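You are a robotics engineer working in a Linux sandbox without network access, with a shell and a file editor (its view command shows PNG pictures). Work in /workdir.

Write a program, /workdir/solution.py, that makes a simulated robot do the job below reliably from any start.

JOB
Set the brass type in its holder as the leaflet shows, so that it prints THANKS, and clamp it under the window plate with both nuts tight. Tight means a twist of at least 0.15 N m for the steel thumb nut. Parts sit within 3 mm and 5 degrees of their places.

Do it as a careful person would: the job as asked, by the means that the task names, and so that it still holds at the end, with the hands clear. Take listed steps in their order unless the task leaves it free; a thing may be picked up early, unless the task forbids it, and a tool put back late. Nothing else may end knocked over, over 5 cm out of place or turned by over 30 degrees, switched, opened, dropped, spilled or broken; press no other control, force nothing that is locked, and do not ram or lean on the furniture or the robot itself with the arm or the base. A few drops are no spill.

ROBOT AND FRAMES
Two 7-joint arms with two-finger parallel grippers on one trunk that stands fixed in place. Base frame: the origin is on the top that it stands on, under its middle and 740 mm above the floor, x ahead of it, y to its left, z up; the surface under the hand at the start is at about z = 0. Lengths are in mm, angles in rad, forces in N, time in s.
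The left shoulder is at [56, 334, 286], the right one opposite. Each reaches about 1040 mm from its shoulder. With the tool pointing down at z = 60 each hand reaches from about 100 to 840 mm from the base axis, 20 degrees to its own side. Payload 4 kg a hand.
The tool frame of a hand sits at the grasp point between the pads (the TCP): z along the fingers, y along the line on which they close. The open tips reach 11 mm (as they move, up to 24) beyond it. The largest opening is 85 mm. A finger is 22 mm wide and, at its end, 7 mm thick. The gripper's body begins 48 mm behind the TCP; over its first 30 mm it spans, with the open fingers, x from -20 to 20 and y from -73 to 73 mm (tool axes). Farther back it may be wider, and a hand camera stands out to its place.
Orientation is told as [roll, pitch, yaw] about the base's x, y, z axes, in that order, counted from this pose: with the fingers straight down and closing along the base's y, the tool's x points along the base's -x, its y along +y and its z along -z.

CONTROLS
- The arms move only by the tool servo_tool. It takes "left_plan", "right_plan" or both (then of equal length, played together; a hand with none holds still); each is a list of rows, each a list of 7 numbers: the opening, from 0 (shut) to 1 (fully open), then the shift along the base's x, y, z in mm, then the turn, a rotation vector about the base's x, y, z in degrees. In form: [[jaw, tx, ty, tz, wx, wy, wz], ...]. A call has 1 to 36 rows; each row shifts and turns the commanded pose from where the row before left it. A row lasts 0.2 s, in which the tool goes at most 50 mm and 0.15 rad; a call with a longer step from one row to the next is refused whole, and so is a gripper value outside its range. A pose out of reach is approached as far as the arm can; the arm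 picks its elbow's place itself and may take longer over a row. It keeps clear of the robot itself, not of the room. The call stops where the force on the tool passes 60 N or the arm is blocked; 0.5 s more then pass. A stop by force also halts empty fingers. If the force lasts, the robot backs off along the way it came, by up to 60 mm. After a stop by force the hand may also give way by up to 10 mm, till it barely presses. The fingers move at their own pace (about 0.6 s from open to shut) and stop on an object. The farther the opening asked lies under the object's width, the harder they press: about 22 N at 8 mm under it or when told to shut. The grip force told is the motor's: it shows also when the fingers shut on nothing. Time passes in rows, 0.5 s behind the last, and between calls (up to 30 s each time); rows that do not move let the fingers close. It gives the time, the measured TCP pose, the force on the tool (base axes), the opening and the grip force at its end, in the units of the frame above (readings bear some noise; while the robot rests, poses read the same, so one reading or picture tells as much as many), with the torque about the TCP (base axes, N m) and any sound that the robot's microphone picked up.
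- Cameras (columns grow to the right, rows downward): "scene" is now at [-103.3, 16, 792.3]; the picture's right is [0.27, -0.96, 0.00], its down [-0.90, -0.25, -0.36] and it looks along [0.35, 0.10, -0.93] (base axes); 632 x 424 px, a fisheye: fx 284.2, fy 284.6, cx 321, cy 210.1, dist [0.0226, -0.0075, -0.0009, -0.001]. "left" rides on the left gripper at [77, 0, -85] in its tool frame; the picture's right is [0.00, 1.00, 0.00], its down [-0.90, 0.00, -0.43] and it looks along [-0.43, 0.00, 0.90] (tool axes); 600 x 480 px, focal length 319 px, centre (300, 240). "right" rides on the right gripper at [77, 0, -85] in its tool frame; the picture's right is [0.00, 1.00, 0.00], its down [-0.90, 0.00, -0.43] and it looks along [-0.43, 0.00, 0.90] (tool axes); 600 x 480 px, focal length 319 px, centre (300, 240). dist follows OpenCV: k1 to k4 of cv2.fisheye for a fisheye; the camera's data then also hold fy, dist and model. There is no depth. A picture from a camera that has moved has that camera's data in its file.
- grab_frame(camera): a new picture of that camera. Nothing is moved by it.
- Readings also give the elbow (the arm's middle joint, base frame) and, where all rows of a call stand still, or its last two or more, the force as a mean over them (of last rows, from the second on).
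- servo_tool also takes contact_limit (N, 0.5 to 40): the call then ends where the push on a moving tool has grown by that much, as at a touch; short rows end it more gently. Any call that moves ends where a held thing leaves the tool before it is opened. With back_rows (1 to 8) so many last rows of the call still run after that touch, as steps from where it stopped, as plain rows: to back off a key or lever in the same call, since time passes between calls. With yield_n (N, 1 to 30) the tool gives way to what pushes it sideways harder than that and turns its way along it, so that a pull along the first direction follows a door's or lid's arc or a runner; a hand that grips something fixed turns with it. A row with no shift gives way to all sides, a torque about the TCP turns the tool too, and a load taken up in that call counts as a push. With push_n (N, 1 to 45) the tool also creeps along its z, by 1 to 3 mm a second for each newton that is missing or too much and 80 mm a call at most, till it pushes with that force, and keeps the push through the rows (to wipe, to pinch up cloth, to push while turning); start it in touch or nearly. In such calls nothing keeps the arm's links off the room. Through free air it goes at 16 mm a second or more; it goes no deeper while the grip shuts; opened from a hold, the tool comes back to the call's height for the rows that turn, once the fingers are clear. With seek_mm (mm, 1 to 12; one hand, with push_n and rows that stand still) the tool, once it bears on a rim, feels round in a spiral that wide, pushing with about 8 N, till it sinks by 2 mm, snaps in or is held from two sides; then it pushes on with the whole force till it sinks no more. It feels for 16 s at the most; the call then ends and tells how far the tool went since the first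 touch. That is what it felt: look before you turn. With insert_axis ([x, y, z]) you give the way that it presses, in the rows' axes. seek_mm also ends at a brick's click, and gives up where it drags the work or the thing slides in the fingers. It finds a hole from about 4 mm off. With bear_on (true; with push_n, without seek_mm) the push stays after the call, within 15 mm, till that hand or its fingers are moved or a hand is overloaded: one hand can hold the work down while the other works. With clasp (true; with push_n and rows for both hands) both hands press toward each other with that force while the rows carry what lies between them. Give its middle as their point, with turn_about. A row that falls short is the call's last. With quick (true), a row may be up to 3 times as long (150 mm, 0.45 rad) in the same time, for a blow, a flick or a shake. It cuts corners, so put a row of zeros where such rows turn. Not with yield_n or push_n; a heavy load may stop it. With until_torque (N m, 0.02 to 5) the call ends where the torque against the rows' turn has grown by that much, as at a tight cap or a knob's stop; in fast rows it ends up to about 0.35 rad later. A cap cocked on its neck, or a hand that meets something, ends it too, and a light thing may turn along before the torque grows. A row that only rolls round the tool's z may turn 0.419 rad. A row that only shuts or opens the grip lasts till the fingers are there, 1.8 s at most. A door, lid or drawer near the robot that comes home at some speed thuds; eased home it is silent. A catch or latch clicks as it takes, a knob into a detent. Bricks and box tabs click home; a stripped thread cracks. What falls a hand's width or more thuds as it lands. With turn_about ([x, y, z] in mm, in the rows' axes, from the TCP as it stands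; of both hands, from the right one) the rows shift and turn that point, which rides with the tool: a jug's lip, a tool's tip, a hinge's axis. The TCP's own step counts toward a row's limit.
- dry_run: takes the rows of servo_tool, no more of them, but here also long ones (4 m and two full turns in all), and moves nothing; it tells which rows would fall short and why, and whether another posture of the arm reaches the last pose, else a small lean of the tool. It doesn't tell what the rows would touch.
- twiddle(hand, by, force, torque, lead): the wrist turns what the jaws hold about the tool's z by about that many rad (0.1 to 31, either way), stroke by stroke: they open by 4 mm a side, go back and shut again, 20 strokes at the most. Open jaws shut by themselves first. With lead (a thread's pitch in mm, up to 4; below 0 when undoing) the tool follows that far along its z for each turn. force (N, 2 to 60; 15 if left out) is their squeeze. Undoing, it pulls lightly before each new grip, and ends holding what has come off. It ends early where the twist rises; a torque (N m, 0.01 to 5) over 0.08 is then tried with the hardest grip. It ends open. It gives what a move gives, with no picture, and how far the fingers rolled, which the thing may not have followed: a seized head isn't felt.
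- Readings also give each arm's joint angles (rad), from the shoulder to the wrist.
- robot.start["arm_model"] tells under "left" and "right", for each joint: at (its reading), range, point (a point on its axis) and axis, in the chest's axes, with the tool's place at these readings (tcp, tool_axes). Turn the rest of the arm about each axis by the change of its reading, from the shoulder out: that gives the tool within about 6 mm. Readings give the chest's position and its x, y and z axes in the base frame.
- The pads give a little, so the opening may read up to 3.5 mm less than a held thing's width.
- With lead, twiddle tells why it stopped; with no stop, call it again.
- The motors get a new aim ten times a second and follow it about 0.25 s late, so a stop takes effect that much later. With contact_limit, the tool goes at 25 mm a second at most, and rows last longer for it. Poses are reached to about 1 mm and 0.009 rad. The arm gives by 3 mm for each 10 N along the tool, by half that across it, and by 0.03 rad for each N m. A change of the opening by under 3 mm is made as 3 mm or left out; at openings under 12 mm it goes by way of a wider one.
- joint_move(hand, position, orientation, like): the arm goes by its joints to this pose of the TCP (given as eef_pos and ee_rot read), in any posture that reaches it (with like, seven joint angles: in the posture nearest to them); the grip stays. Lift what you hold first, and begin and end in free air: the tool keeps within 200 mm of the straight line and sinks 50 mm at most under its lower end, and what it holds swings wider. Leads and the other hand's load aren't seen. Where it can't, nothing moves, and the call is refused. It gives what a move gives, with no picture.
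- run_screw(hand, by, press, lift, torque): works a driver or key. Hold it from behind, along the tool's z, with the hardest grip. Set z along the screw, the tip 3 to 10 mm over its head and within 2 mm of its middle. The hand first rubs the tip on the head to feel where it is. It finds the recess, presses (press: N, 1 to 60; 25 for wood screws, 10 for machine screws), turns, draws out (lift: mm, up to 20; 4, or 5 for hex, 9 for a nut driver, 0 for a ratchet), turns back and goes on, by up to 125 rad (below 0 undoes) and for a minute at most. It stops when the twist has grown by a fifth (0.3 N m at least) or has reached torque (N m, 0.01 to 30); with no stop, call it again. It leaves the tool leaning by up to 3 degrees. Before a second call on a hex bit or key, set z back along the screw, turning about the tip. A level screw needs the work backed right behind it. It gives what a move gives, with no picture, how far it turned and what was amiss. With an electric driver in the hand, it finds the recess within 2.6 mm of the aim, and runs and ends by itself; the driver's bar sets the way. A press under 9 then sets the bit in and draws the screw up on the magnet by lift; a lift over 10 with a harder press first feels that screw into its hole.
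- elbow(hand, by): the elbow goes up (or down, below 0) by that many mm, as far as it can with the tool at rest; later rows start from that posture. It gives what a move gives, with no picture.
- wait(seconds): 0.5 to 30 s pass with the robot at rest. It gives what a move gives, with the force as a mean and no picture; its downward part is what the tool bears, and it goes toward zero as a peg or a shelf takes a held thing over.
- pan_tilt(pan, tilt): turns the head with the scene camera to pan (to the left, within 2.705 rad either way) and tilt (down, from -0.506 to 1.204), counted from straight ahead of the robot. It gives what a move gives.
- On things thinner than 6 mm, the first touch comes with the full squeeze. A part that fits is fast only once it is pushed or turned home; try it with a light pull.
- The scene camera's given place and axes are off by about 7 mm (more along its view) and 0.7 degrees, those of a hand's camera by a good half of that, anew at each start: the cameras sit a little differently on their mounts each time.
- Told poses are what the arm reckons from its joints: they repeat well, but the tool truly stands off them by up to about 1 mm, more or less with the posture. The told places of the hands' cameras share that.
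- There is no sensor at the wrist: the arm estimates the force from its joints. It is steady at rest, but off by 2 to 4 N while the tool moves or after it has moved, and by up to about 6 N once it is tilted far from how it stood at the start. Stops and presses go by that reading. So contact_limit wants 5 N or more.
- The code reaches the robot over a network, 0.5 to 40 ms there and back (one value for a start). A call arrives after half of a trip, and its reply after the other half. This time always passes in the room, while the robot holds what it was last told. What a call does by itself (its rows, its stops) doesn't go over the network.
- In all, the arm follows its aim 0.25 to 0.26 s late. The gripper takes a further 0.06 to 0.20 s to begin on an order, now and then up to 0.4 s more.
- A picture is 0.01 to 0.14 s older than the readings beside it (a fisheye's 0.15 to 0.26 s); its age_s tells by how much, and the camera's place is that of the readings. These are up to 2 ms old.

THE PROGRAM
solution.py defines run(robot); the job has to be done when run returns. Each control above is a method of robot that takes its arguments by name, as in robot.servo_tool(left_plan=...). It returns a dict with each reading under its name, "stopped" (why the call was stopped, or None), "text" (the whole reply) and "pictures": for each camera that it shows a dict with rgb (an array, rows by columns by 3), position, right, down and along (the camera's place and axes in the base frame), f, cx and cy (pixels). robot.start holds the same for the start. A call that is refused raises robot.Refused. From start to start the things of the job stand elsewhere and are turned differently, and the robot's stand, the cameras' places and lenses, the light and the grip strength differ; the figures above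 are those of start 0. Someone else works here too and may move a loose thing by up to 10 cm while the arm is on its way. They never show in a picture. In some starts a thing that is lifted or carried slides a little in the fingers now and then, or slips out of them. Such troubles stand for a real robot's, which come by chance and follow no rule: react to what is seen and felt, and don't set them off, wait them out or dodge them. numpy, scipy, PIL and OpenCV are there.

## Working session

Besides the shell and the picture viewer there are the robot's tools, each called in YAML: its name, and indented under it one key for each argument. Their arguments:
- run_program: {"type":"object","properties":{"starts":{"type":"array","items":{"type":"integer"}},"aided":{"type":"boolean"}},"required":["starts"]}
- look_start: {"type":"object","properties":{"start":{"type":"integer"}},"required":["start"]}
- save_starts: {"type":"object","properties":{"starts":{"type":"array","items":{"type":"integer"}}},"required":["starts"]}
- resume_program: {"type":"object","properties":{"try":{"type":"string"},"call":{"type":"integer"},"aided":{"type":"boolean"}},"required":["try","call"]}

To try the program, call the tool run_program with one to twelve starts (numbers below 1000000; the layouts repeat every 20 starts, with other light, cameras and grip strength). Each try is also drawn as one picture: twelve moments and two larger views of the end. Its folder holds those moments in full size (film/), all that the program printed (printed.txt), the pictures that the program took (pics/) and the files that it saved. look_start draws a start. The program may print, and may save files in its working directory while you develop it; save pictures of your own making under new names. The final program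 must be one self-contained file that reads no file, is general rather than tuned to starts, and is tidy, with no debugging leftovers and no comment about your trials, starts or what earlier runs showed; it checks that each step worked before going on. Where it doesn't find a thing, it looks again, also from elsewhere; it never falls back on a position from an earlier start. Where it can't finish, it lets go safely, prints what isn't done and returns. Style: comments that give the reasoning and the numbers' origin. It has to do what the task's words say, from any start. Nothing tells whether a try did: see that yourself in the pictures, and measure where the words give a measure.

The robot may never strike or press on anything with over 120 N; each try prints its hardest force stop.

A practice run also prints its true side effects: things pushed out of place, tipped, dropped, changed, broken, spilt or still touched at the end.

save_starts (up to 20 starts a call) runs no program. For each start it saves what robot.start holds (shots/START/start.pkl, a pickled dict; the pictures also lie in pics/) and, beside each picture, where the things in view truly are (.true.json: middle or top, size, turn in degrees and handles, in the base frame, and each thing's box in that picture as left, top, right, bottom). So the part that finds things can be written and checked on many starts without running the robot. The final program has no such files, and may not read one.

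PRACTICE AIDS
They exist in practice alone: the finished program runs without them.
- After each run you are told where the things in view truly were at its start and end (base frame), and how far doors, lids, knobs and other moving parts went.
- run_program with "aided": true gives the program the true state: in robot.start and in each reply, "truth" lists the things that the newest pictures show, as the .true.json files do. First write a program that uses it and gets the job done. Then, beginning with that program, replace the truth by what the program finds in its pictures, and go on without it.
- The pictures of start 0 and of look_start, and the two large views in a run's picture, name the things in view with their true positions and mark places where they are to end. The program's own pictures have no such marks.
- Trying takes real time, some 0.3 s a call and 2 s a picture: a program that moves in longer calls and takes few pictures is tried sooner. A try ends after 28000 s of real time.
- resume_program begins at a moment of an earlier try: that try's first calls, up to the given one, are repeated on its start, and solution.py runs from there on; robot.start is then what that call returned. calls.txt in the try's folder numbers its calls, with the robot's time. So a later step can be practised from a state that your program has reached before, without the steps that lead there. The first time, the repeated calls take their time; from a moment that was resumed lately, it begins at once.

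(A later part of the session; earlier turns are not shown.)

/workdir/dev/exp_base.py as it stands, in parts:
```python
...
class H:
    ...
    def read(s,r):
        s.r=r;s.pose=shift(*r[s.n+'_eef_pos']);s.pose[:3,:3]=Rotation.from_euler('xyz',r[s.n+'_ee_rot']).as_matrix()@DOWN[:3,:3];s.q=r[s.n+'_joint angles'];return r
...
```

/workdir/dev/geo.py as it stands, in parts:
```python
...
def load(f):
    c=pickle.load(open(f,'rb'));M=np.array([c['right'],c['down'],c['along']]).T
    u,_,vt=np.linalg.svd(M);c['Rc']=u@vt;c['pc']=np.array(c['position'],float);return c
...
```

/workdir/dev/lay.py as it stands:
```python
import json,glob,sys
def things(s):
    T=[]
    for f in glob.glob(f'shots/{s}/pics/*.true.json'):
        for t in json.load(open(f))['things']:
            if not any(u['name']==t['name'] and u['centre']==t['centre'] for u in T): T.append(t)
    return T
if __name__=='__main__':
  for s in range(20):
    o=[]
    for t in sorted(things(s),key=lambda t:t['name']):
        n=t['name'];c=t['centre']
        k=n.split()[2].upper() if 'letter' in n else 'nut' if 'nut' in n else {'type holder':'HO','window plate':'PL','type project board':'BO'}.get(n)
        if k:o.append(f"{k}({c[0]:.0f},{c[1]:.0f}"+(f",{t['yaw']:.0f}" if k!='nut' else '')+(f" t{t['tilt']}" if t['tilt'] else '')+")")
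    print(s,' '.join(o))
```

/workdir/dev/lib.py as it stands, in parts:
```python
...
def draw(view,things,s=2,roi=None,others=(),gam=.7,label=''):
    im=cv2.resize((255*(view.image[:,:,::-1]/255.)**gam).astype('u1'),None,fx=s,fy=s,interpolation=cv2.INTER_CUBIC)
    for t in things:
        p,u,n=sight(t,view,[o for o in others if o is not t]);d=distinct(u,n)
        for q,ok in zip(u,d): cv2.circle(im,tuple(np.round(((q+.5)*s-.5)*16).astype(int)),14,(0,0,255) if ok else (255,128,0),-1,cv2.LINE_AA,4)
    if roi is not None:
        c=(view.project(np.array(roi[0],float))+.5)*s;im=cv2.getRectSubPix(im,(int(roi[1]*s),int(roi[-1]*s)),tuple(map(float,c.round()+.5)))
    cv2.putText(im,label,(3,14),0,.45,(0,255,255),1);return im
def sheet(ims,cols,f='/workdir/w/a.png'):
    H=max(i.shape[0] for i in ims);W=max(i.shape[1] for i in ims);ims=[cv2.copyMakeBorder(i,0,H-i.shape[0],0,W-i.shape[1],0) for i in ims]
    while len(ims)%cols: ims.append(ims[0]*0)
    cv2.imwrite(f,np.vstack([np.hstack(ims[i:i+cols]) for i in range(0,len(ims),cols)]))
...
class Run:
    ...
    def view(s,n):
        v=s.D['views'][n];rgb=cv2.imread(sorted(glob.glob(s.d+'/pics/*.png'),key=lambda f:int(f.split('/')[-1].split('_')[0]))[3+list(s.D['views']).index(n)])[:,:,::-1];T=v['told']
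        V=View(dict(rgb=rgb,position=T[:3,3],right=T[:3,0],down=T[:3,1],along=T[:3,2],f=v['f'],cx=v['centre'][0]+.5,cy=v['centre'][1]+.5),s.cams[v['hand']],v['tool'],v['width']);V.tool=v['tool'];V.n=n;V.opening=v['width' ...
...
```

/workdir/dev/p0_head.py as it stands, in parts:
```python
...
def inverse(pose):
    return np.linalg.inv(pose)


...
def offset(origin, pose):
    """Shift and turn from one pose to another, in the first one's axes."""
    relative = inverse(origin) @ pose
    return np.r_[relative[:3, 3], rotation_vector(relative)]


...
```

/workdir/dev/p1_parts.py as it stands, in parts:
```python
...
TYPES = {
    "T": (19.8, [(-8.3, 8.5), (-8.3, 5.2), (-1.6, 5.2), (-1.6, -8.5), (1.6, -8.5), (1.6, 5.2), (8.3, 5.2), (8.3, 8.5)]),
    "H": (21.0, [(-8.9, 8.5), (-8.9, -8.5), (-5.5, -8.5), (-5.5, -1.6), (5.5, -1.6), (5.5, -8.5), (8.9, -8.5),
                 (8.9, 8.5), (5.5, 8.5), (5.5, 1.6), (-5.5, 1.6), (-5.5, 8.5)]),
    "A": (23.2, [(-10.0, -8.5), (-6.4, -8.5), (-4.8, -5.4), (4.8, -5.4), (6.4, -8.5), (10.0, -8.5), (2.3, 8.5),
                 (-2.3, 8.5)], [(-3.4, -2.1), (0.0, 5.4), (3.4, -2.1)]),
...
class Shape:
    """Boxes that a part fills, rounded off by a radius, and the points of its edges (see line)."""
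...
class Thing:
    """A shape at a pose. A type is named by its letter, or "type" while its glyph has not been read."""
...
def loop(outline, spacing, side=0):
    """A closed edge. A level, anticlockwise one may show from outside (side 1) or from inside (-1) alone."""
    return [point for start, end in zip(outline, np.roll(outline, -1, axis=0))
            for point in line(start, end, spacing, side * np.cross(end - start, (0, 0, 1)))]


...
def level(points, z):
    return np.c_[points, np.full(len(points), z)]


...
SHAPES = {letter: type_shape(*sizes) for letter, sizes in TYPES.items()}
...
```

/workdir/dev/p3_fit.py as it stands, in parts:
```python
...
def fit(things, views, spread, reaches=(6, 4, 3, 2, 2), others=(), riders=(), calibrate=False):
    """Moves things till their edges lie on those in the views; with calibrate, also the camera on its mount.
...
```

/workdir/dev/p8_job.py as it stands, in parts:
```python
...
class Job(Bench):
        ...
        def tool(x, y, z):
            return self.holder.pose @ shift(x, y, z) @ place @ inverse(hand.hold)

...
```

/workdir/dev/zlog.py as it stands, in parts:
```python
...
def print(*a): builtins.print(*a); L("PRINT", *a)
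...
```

View /workdir/runs/011_start1/film.png

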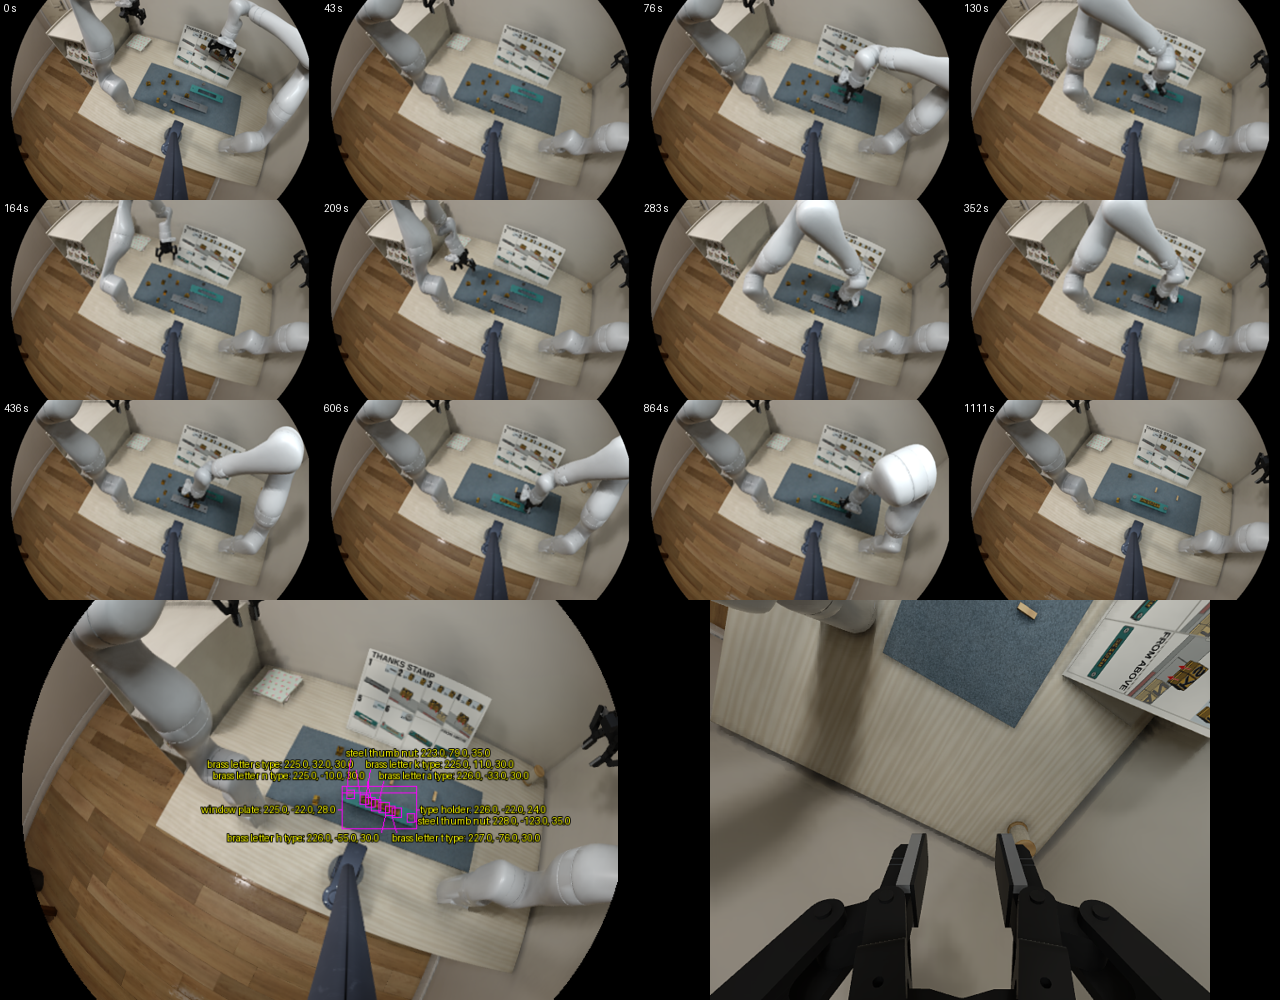

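```bash
cd /workdir; f=runs/011_start2/log.txt; grep -B6 -m1 "no clear way" $f | cut -c1-200; grep -B2 "has slid" $f runs/011_start1/log.txt -h | cut -c1-150; sed -n '/slipped out/,$p' $f | grep "twiddle\|fit nut\|recog\|PRINT\|SOUND\|STOP" | cut -c1-190 | head -50;  grep -B12 "slipped out" $f | cut -c1-190
```

```text
[ 148    230   184]    REFUSED joint_move it found no way there; nothing moved
[ 151    236   188]    REFUSED joint_move it found no way there; nothing moved
[ 153    240   191]    REFUSED joint_move it found no way there; nothing moved
[ 155    242   192]    REFUSED joint_move it found no way there; nothing moved
[ 158    246   195]    REFUSED joint_move it found no way there; nothing moved
[ 163    256   202]    REFUSED joint_move it found no way there; nothing moved
[ 163    256   202] PRINT While trying to look round: the left hand has no clear way.
[ 258    423   354]    fit A[281.44 -40.22  39.73  -5.49   0.06 -90.47] by [ 1.52  0.17  0.74  0.03 -5.45  0.06] met 0.75 views [258]
[ 258    423   354]    fit A[281.38 -38.56  38.99  -0.05   0.03 -90.48] by [-0.15  0.11  0.    0.01 -0.    0.05] met 0.66 views [258]
[ 258    423   354] PRINT While trying to set the A: the A has slid in the fingers.
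--
[ 305    502   439]    fit N[281.27 -14.39  38.97  -2.39   0.11 -90.67] by [-2.07 -0.76 -1.02  0.07 -2.68 -0.06] met 0.86 views [305]
[ 305    502   439]    fit N[281.83 -14.08  39.98   0.3    0.15 -90.62] by [-2.39 -0.21 -0.   -0.    0.    0.  ] met 0.81 views [305]
[ 305    502   439] PRINT While trying to set the N: the N has slid in the fingers.
--
[ 331    535   477]   fit N[282.53 -19.71  65.35 -11.08   0.19 -90.52] by [  3.1    0.61   0.34  -0.01 -11.28   0.  ] met 0.85 views [331]
[ 331    535   477]   fit N[282.66 -17.81  65.02   0.2    0.08 -90.6 ] by [ 1.19  0.73 -0.    0.    0.01 -0.07] met 0.82 views [331]
[ 331    535   477] PRINT While trying to set the N: the N has slid in the fingers.
--
[ 440    675   629]   fit nut[ 281.62 -129.64   65.58   -4.96   -0.21  -90.14] by [-1.61  0.62  1.54 -0.   -5.17  0.  ] met 0.88 views [440]
[ 440    675   629]   fit nut[ 281.62 -130.77   64.03    0.21   -0.22  -90.13] by [-0.47  0.62  0.   -0.   -0.   -0.  ] met 0.95 views [440]
[ 440    675   629] PRINT While trying to put the first nut on: the nut has slid in the fingers.
--
[ 177    307   260]    fit H[225.67 -47.97  37.61   7.71   0.22 -88.68] by [-2.34 -0.03 -1.75 -0.04  8.07 -0.04] met 0.76 views [177]
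[ 177    307   260]    fit H[225.83 -50.79  39.38  -0.35   0.   -88.66] by [ 0.5   0.07  0.   -0.    0.01 -0.02] met 0.61 views [177]
[ 177    307   260] PRINT While trying to set the H: the H has slid in the fingers.
--
[ 207    354   309]    fit H[226.11 -47.76  37.37   7.67   0.16 -88.31] by [-2.04  0.05 -0.96 -0.01  7.86 -0.01] met 0.76 views [207]
[ 207    354   309]    fit H[226.15 -50.26  38.34  -0.18  -0.08 -88.3 ] by [ 0.47  0.02  0.   -0.    0.01  0.  ] met 0.73 views [207]
[ 207    354   309] PRINT While trying to set the H: the H has slid in the fingers.
--
[ 293    481   445]   fit K[224.65  12.78  64.14 -10.93  -0.31 -88.57] by [  2.02   0.17  -0.48  -0.02 -11.     0.06] met 0.91 views [293]
[ 293    481   445]   fit K[224.54  15.57  64.61   0.06  -0.06 -88.62] by [-0.77  0.14 -0.    0.   -0.01  0.  ] met 0.81 views [293]
[ 293    481   445] PRINT While trying to set the K: the K has slid in the fingers.
[ 483    824   802] PRINT While trying to put the second nut on: the nut has slipped out of the fingers.
[ 494    838   816]   recognise [488, 491, 494] None
[ 503    854   832]   recognise [497, 500, 503] None
[ 540    940   906]    recognise [534, 537, 540] nut[ 152.54 -171.46    4.9    -0.02   -0.03    0.  ]
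[ 546    967   926]    fit nut[ 152.38 -171.18    4.97   -0.01   -0.03   -0.  ] by [-0.16  0.27 -0.03 -0.01 -0.03 -0.  ] met 0.98 views [546]
[ 552    979   940]   fit nut[282.21  68.42  64.38  -1.09  -0.26 -90.2 ] by [ 1.63 -0.32  1.11 -0.01 -1.17 -0.  ] met 1.00 views [552]
[ 552    979   940]   fit nut[282.21  69.32  63.27   0.08  -0.28 -90.19] by [ 0.73 -0.34  0.   -0.   -0.   -0.  ] met 0.93 views [552]
[ 554    980   942]    fit nut[281.97  69.43  50.32  -1.47  -0.25 -90.2 ] by [ 1.08  0.27  1.65 -0.02 -1.55 -0.  ] met 1.00 views [554]
[ 554    980   942]    fit nut[281.97  70.78  48.67   0.08  -0.28 -90.19] by [-0.26  0.26  0.   -0.   -0.    0.  ] met 0.93 views [554]
[ 557   1044  1034]   twiddle {'stopped': None, 'fingers rolled': 15.708, 'strokes': 6}  [280.7, 71.1, 60.6] 34.3
[ 565   1065  1050]  fit nut[ 280.68 -132.05   38.84   -0.04   -0.04  -89.93] by [ 0.01 -0.    0.49 -0.   -0.   -0.  ] met 0.78 views [565]
[ 568   1131  1181]   twiddle {'stopped': None, 'fingers rolled': 17.977, 'strokes': 6}  [280.2, -132.1, 57.9] 34.3
[ 576   1154  1196]  fit nut[ 280.73 -131.77   36.      0.02   -0.01  -89.96] by [-0.01 -0.01 -0.38  0.   -0.   -0.  ] met 0.85 views [576]
[ 579   1176  1240]   twiddle {'stopped': 'it turns too hard, or the strokes slip, at about 0.27 N m', 'fingers rolled': 2.88, 'strokes': 3}  [279.8, -131.7, 57.7] 34.8
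[ 587   1184  1246]  fit nut[281.58  69.96  36.66   0.09  -0.06 -90.59] by [ 0.01  0.05 -2.03 -0.01 -0.02  0.  ] met 1.00 views [587]
[ 590   1248  1334]   twiddle {'stopped': None, 'fingers rolled': 15.708, 'strokes': 6}  [280.9, 70.0, 57.9] 34.3
[ 598   1277  1354]  fit nut[281.54  69.91  36.27   0.02  -0.06 -90.58] by [-0.04  0.04  0.6  -0.01 -0.02 -0.  ] met 1.00 views [598]
[ 601   1341  1435]   twiddle {'stopped': None, 'fingers rolled': 15.708, 'strokes': 6}  [280.6, 70.4, 58.9] 34.3
[ 609   1370  1453]  fit nut[281.05  69.91  36.45  -0.     0.22 -90.49] by [ 0.   -0.09 -0.06  0.01 -0.02  0.  ] met 1.00 views [609]
[ 612   1433  1548]   twiddle {'stopped': None, 'fingers rolled': 15.708, 'strokes': 6}  [280.3, 70.7, 58.2] 34.3
[ 620   1462  1568]  fit nut[281.    69.78  35.55  -0.05   0.03 -90.49] by [ 0.02 -0.15 -0.95  0.01 -0.   -0.  ] met 1.00 views [620]
[ 623   1526  1662]   twiddle {'stopped': None, 'fingers rolled': 15.708, 'strokes': 6}  [279.6, 70.2, 56.5] 34.3
[ 631   1555  1681]  fit nut[280.34  69.78  36.32  -0.06   0.16 -90.26] by [-0.02 -0.04  1.21  0.   -0.02  0.  ] met 1.00 views [631]
[ 634   1619  1770]   twiddle {'stopped': None, 'fingers rolled': 15.708, 'strokes': 6}  [279.7, 70.6, 56.6] 34.3
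[ 642   1648  1789]  fit nut[280.12  69.63  35.97  -0.02   0.24 -90.11] by [-0.03  0.18  0.54 -0.01 -0.01  0.  ] met 1.00 views [642]
[ 645   1712  1876]   twiddle {'stopped': None, 'fingers rolled': 15.708, 'strokes': 6}  [280.0, 70.5, 57.7] 34.3
[ 653   1741  1895]  fit nut[280.41  69.62  34.64   0.06   0.02 -90.16] by [ 0.04  0.19 -0.91 -0.02  0.   -0.  ] met 1.00 views [653]
[ 656   1805  1982]   twiddle {'stopped': None, 'fingers rolled': 15.708, 'strokes': 6}  [279.9, 69.7, 56.1] 34.3
[ 664   1834  2001]  fit nut[280.29  69.69  34.87  -0.04   0.09 -90.06] by [ 0.02  0.17  0.67 -0.01  0.   -0.  ] met 0.97 views [664]
[ 667   1898  2092]   twiddle {'stopped': None, 'fingers rolled': 15.708, 'strokes': 6}  [279.6, 71.2, 56.3] 34.3
[ 675   1927  2113]  fit nut[280.21  69.83  36.78   0.09   0.08 -90.01] by [-0.07 -0.03  2.03  0.   -0.02  0.  ] met 1.00 views [675]
[ 678   1991  2191]   twiddle {'stopped': None, 'fingers rolled': 15.708, 'strokes': 6}  [279.7, 70.0, 58.2] 34.3
[ 686   2020  2211]  fit nut[280.12  69.71  34.82  -0.04  -0.02 -90.01] by [ 0.05 -0.06 -1.38  0.    0.   -0.  ] met 1.00 views [686]
[ 689   2084  2301]   twiddle {'stopped': None, 'fingers rolled': 15.708, 'strokes': 6}  [279.5, 70.1, 55.6] 34.3
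[ 697   2112  2319]  fit nut[279.91  69.58  35.45  -0.07  -0.05 -89.9 ] by [ 0.01 -0.05  0.86  0.   -0.   -0.  ] met 1.00 views [697]
[ 700   2177  2406]   twiddle {'stopped': None, 'fingers rolled': 15.708, 'strokes': 6}  [280.4, 71.2, 57.4] 34.3
[ 708   2206  2424]  fit nut[280.57  69.63  36.34  -0.02  -0.17 -90.  ] by [-0.03  0.39  1.01 -0.03 -0.01 -0.  ] met 1.00 views [708]
[ 711   2269  2513]   twiddle {'stopped': None, 'fingers rolled': 15.708, 'strokes': 6}  [280.4, 70.2, 56.7] 34.3
[ 719   2298  2530]  fit nut[281.    69.58  36.38   0.12  -0.11 -90.04] by [-0.02  0.22  0.62 -0.01 -0.02 -0.  ] met 1.00 views [719]
[ 722   2362  2606]   twiddle {'stopped': None, 'fingers rolled': 15.708, 'strokes': 6}  [279.1, 70.7, 57.1] 34.3
[ 730   2391  2623]  fit nut[279.96  69.65  37.02  -0.05   0.14 -89.84] by [-0.01 -0.4   0.98  0.02 -0.01 -0.  ] met 0.98 views [730]
[ 733   2455  2712]   twiddle {'stopped': None, 'fingers rolled': 15.708, 'strokes': 6}  [279.2, 70.9, 58.0] 34.3
[ 741   2484  2732]  fit nut[280.03  69.86  36.83   0.02   0.03 -89.9 ] by [-0.03 -0.06  0.5   0.   -0.02 -0.  ] met 1.00 views [741]
[ 744   2548  2821]   twiddle {'stopped': None, 'fingers rolled': 15.708, 'strokes': 6}  [278.5, 70.5, 57.5] 34.3
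[ 752   2577  2840]  fit nut[279.37  69.52  36.41  -0.12   0.05 -89.88] by [ 0.   -0.33 -0.29  0.02 -0.01  0.  ] met 1.00 views [752]
[ 755   2640  2927]   twiddle {'stopped': None, 'fingers rolled': 15.708, 'strokes': 6}  [278.4, 71.0, 58.5] 34.3
[ 763   2669  2946]  fit nut[279.18  69.55  35.42   0.04   0.03 -89.83] by [ 0.05 -0.14 -1.52  0.01 -0.    0.  ] met 1.00 views [763]
[ 766   2733  3030]   twiddle {'stopped': None, 'fingers rolled': 15.708, 'strokes': 6}  [279.0, 71.0, 57.0] 34.3
[ 774   2762  3049]  fit nut[279.72  69.51  37.09   0.17   0.1  -89.73] by [-0.05  0.33  0.97 -0.02 -0.02 -0.  ] met 1.00 views [774]
[ 777   2826  3139]   twiddle {'stopped': None, 'fingers rolled': 15.708, 'strokes': 6}  [279.0, 70.8, 58.6] 34.3
[ 472    788   773]   glide [ 280.4  -132.3   104.99    0.47    0.32  -10.6 ] miss [ 0.19 -0.04  0.5   0.   -0.11 -0.  ]  w34.3
[ 472    788   773] > start_nut -1
[ 472    788   773]  > choose_grip nut[ 153.68 -167.83    5.      0.      0.      0.  ] <24> .
[ 475    804   784]  < choose_grip (left,grip[  0.     0.    21.37   0.     0.   180.  ]w22.0,34.00,[282.38  70.25  41.66   0.04  -0.17 -90.38])
[ 475    804   784]  > pick_up nut[ 153.68 -167.83    5.      0.      0.      0.  ] left grip[  0.     0.    21.37   0.     0.   180.  ]w22.0 34.00
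[ 478    817   793]   > confirm nut[ 153.68 -167.83    5.      0.      0.      0.  ] <1>
[ 478    817   793]    fit nut[ 153.43 -167.35    4.97    0.     -0.02    0.  ] by [-0.25  0.47 -0.03  0.   -0.02  0.  ] met 0.93 views [478]
[ 478    817   793]   > take nut[ 153.43 -167.35    4.97    0.     -0.02    0.  ] [ 153.42 -167.35   26.34    0.     -0.02 -180.  ] 22.00
[ 479    818   794]    glide [ 153.41 -167.35   51.34    0.     -0.02 -180.  ] miss [-0.17  0.31  0.21  0.17  0.03  0.09]  w33.7
[ 480    820   795]    glide [ 153.42 -167.35   26.34    0.     -0.02 -180.  ] miss [ 0.21  0.01  0.41 -0.23 -0.14  0.09]  w33.7
[ 482    822   798]    glide [ 153.64 -167.36   71.03   -0.23    0.23  179.91] miss [ 0.   -0.5   0.5  -0.    0.11  0.  ]  w22.0
[ 483    824   802]  STOPPED joint_move stopped (left hand): the held thing left the tool; the commanded pose is now the measured one
[ 483    824   802] PRINT While trying to put the second nut on: the nut has slipped out of the fingers.
```

```bash
cd /workdir; cat > dev/t7.py <<'E'
exec(open('dev/lib.py').read())
def face(l):
    top=11;return Shape(SHAPES[l].solids,[loop(level(o,z),1.5,s) for o in TYPES[l][1:] for z,s in((top,1),(top+1,-1))])
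ims=[]
for r in sys.argv[1:]:
    R=Run(r);seen=set()
    for f in R.fits:
        n=f['views'][0] if f['views'] else None;name,b,c=f['things'][0]
        if len(f['views'])!=1 or n in seen or name=='holder' or name=='plate' or R.D['views'][n]['width']>25 or name=='type': continue
        seen.add(n);v=R.view(n);t=Thing(name,b,face(name) if name in TYPES else None)
        h0=inverse(v.tool)@b
        if n-2 in seen: t.pose=v.tool@last
        else: print();print(r[-7:],name,end=' ')
        p0=t.pose;m=fit([t],[v],(2,2,.05,.1,.1,.3),(8,6,4,3,2,2))[0];last=inverse(v.tool)@t.pose
        u=Thing(name,t.pose,t.shape);m2=fit([u],[v],(3,3,3,.3,8,.3),(3,2,2))[0]
        print(n,offset(p0,t.pose)[:2],f'{m:.2f} free',offset(t.pose,u.pose)[[2,4]],end=' | ')
        if n in(303,305,177,331) : ims.append(draw(v,[t],2.4,(t.position,110,110),label=str(n)))
sheet(ims,5)
E
python3 dev/t7.py 011_start1 011_start2; echo; sed -n '/^\[ 587/,/^\[ 602/p' runs/011_start2/log.txt | cut -c1-170; python3 -c "
import pickle;print([c[2][:3,3] for c in pickle.load(open('runs/011_start2/dbg.pkl','rb'))['cams'].values()])"; grep -B30 -m1 "no clear way" runs/011_start2/log.txt | head -26| cut -c1-170
```

```text
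_start1 T 156 [0.8  0.56] 0.97 free [0.75 1.87] | 158 [ 0.19 -0.18] 1.00 free [0.81 1.51] | 
_start1 H 175 [-0.81  0.4 ] 0.92 free [0.94 4.17] | 177 [-0.16  0.06] 0.86 free [0.78 4.03] | 
_start1 H 205 [-1.12  0.47] 0.94 free [1.16 3.91] | 207 [-0.41  0.07] 0.92 free [1.14 3.94] | 
_start1 H 235 [-0.09  0.59] 0.66 free [0.88 2.92] | 237 [ 0.56 -0.01] 0.66 free [1.07 2.46] | 
_start1 A 255 [-0.45 -0.36] 0.98 free [ 0.9  -0.76] | 257 [0.09 0.32] 0.96 free [ 1.01 -0.54] | 
_start1 N 274 [ 0.11 -0.29] 0.80 free [ 2.14 -1.9 ] | 276 [-0.33  0.16] 0.84 free [ 1.38 -2.75] | 
_start1 K 293 [-1.08  0.12] 0.97 free [ 0.8  -1.25] | 
_start1 K 319 [-0.34 -0.21] 0.95 free [ 1.23 -1.09] | 321 [-0.5  -0.02] 0.98 free [ 1.29 -1.81] | 
_start1 S 338 [ 0.37 -0.17] 0.97 free [ 0.04 -2.  ] | 340 [ 0.21 -0.01] 0.98 free [ 0.3  -1.38] | 
_start1 nut 383 [ 0.53 -0.36] 0.87 free [1.97 1.46] | 385 [-0.2   0.05] 0.87 free [2.11 1.4 ] | 
_start1 nut 402 [ 0.78 -0.49] 1.00 free [ 0.56 -0.6 ] | 404 [ 0.11 -0.08] 1.00 free [ 1.12 -1.33] | 
_start2 T 218 [-0.53  0.3 ] 1.00 free [0.77 2.17] | 220 [ 0.39 -0.05] 1.00 free [0.58 2.11] | 
_start2 H 237 [-1.36  0.54] 1.00 free [ 0.31 -0.73] | 239 [-0.13  0.03] 0.98 free [ 0.4  -0.57] | 
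_start2 A 256 [-0.3   0.37] 1.00 free [0.57 0.41] | 258 [-0.43  0.11] 1.00 free [0.63 0.49] | 
_start2 A 284 [-0.79  0.36] 0.98 free [-0.47  0.47] | 286 [0.11 0.32] 0.98 free [-0.13  0.99] | 
_start2 N 303 [-3.04  0.64] 0.72 free [1.31 0.16] | 305 [ 0.04 -0.42] 0.79 free [ 1.03 -0.15] | 
_start2 N 331 [1.11 0.72] 0.82 free [0.42 0.62] | 
_start2 N 357 [-0.6   0.74] 0.72 free [ 0.77 -1.2 ] | 359 [-0.03 -0.02] 0.71 free [ 0.61 -1.45] | 
_start2 K 376 [1.01 0.66] 0.98 free [ 1.2  -1.16] | 378 [-0.39 -0.11] 1.00 free [ 0.85 -1.12] | 
_start2 S 395 [0.71 0.97] 1.00 free [ 0.63 -2.11] | 397 [ 0.09 -0.37] 0.98 free [ 0.59 -2.44] | 
_start2 nut 440 [-0.47  0.62] 0.95 free [-0.02 -0.34] | 
_start2 nut 466 [-0.74  0.37] 0.93 free [2.04 1.88] | 468 [-0.17  0.34] 0.95 free [1.68 1.34] | 
_start2 nut 552 [ 0.73 -0.34] 0.93 free [ 1.19 -1.24] | 554 [-0.26  0.26] 0.93 free [ 1.64 -1.55] | 
[ 587   1184  1246]  fit holder[281.62 -31.03  25.18   0.13  -0.38 -90.3 ] by [ 0.27  0.24  0.18  0.38  0.14 -0.16] met 0.74 views [587]
[ 587   1184  1246]  fit nut[281.58  69.96  36.66   0.09  -0.06 -90.59] by [ 0.01  0.05 -2.03 -0.01 -0.02  0.  ] met 1.00 views [587]
[ 588   1185  1247]  glide [281.54  69.91  73.03   0.09  -0.06  89.41] miss [ 0.07  0.11 -0.19 -0.18 -0.08 -0.09]  w34.8
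[ 589   1186  1248]  glide [281.56  69.93  58.03   0.09  -0.06  89.41] miss [ 0.29 -0.28 -0.79 -0.18 -0.02 -0.09]  w34.8
[ 589   1186  1248]  > twirl left nut[281.58  69.96  36.66   0.09  -0.06 -90.59]
[ 590   1248  1334]   twiddle {'stopped': None, 'fingers rolled': 15.708, 'strokes': 6}  [280.9, 70.0, 57.9] 34.3
[ 591   1249  1336]   glide [281.94  70.34 102.93  -0.17   0.4  -90.81] miss [ 0.7  -0.01 -0.2  -0.   -0.   -0.11]  w34.3
[ 591   1249  1336]  > choose_grip nut[281.58  69.96  35.76   0.     0.   -90.59] <24> .
[ 593   1249  1336]  < choose_grip (left,grip[  0.     0.    21.37   0.     0.   180.  ]w22.0,34.00,[281.58  69.96  35.76   0.     0.   -90.59])
[ 598   1277  1354]  fit holder[281.58 -31.11  25.02   0.17  -0.45 -90.29] by [ 0.08 -0.04  0.02  0.44  0.18  0.02] met 0.73 views [598]
[ 598   1277  1354]  fit nut[281.54  69.91  36.27   0.02  -0.06 -90.58] by [-0.04  0.04  0.6  -0.01 -0.02 -0.  ] met 1.00 views [598]
[ 599   1278  1355]  glide [281.5   69.9   72.64   0.02  -0.06  89.42] miss [ 0.07  0.36 -0.59 -0.17  0.02  0.33]  w34.3
[ 600   1280  1356]  glide [281.52  69.9   57.64   0.02  -0.06  89.42] miss [-0.04 -0.32 -1.19 -0.17  0.02  0.33]  w34.3
[ 600   1280  1356]  > twirl left nut[281.54  69.91  36.27   0.02  -0.06 -90.58]
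[ 601   1341  1435]   twiddle {'stopped': None, 'fingers rolled': 15.708, 'strokes': 6}  [280.6, 70.4, 58.9] 34.3
[ 602   1342  1436]   glide [281.64  70.74 103.93  -0.28   0.23 -90.81] miss [ 0.1   0.1  -0.8  -0.11 -0.11  0.  ]  w34.3
[array([1.03792895, 0.33511868, 0.02512831]), array([ 0.        ,  0.        , -0.21020492])]
[  73    132   105]   > examine type [218.  74.  18.]
[  82    141   113]    recognise [76, 79, 82] H[219.14  80.19  18.8    0.04  -0.03 161.81]
[  82    141   113]   < examine H[219.14  80.19  19.     0.     0.   -18.19]
[  82    141   113]   > examine type [466. 142.  18.]
[  91    156   124]    recognise [85, 88, 91] K[ 472.53  139.85   18.71   -0.02   -0.03 -115.87]
[  91    156   124]   < examine K[ 472.53  139.85   19.      0.      0.   -115.87]
[  91    156   124]   > examine type [422. 152.  18.]
[ 100    168   133]    recognise [94, 97, 100] Y[427.49 153.21  19.01  -0.02  -0.03 -89.65]
[ 100    168   133]   < examine Y[427.49 153.21  19.     0.     0.   -89.65]
[ 100    168   133]   > examine type [236. 160.  18.]
[ 109    176   141]    recognise [103, 106, 109] L[232.55 160.19  18.73  -0.03  -0.01 -86.36]
[ 109    176   141]   < examine L[232.55 160.19  19.     0.     0.   -86.36]
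[ 109    176   141]   > examine type [352. 236.  18.]
[ 118    199   157]    recognise [112, 115, 118] A[355.8  237.43  19.18  -0.    -0.03  58.32]
[ 118    199   157]   < examine A[355.8  237.43  19.     0.     0.    58.32]
[ 118    199   157]   > examine type [296. 276.  18.]
[ 127    208   165]    recognise [121, 124, 127] S[295.94 277.62  19.32   0.02  -0.02  72.43]
[ 127    208   165]   < examine S[ 295.94  277.62   19.      0.      0.   -107.57]
[ 127    208   166]   > examine nut [336. -40.  13.]
[ 138    221   177]    recognise [130, 135, 138] nut[333.24 -38.28  13.16  -0.02   0.01  -0.  ]
[ 138    221   177]   < examine nut[333.24 -38.28  13.     0.     0.    -0.  ]
[ 138    221   177]   > examine nut [ 156. -166.   13.]
[ 143    225   181]    REFUSED joint_move it found no way there; nothing moved
[ 145    226   181]    REFUSED joint_move it found no way there; nothing moved
[ 148    230   184]    REFUSED joint_move it found no way there; nothing moved
[ 151    236   188]    REFUSED joint_move it found no way there; nothing moved
```

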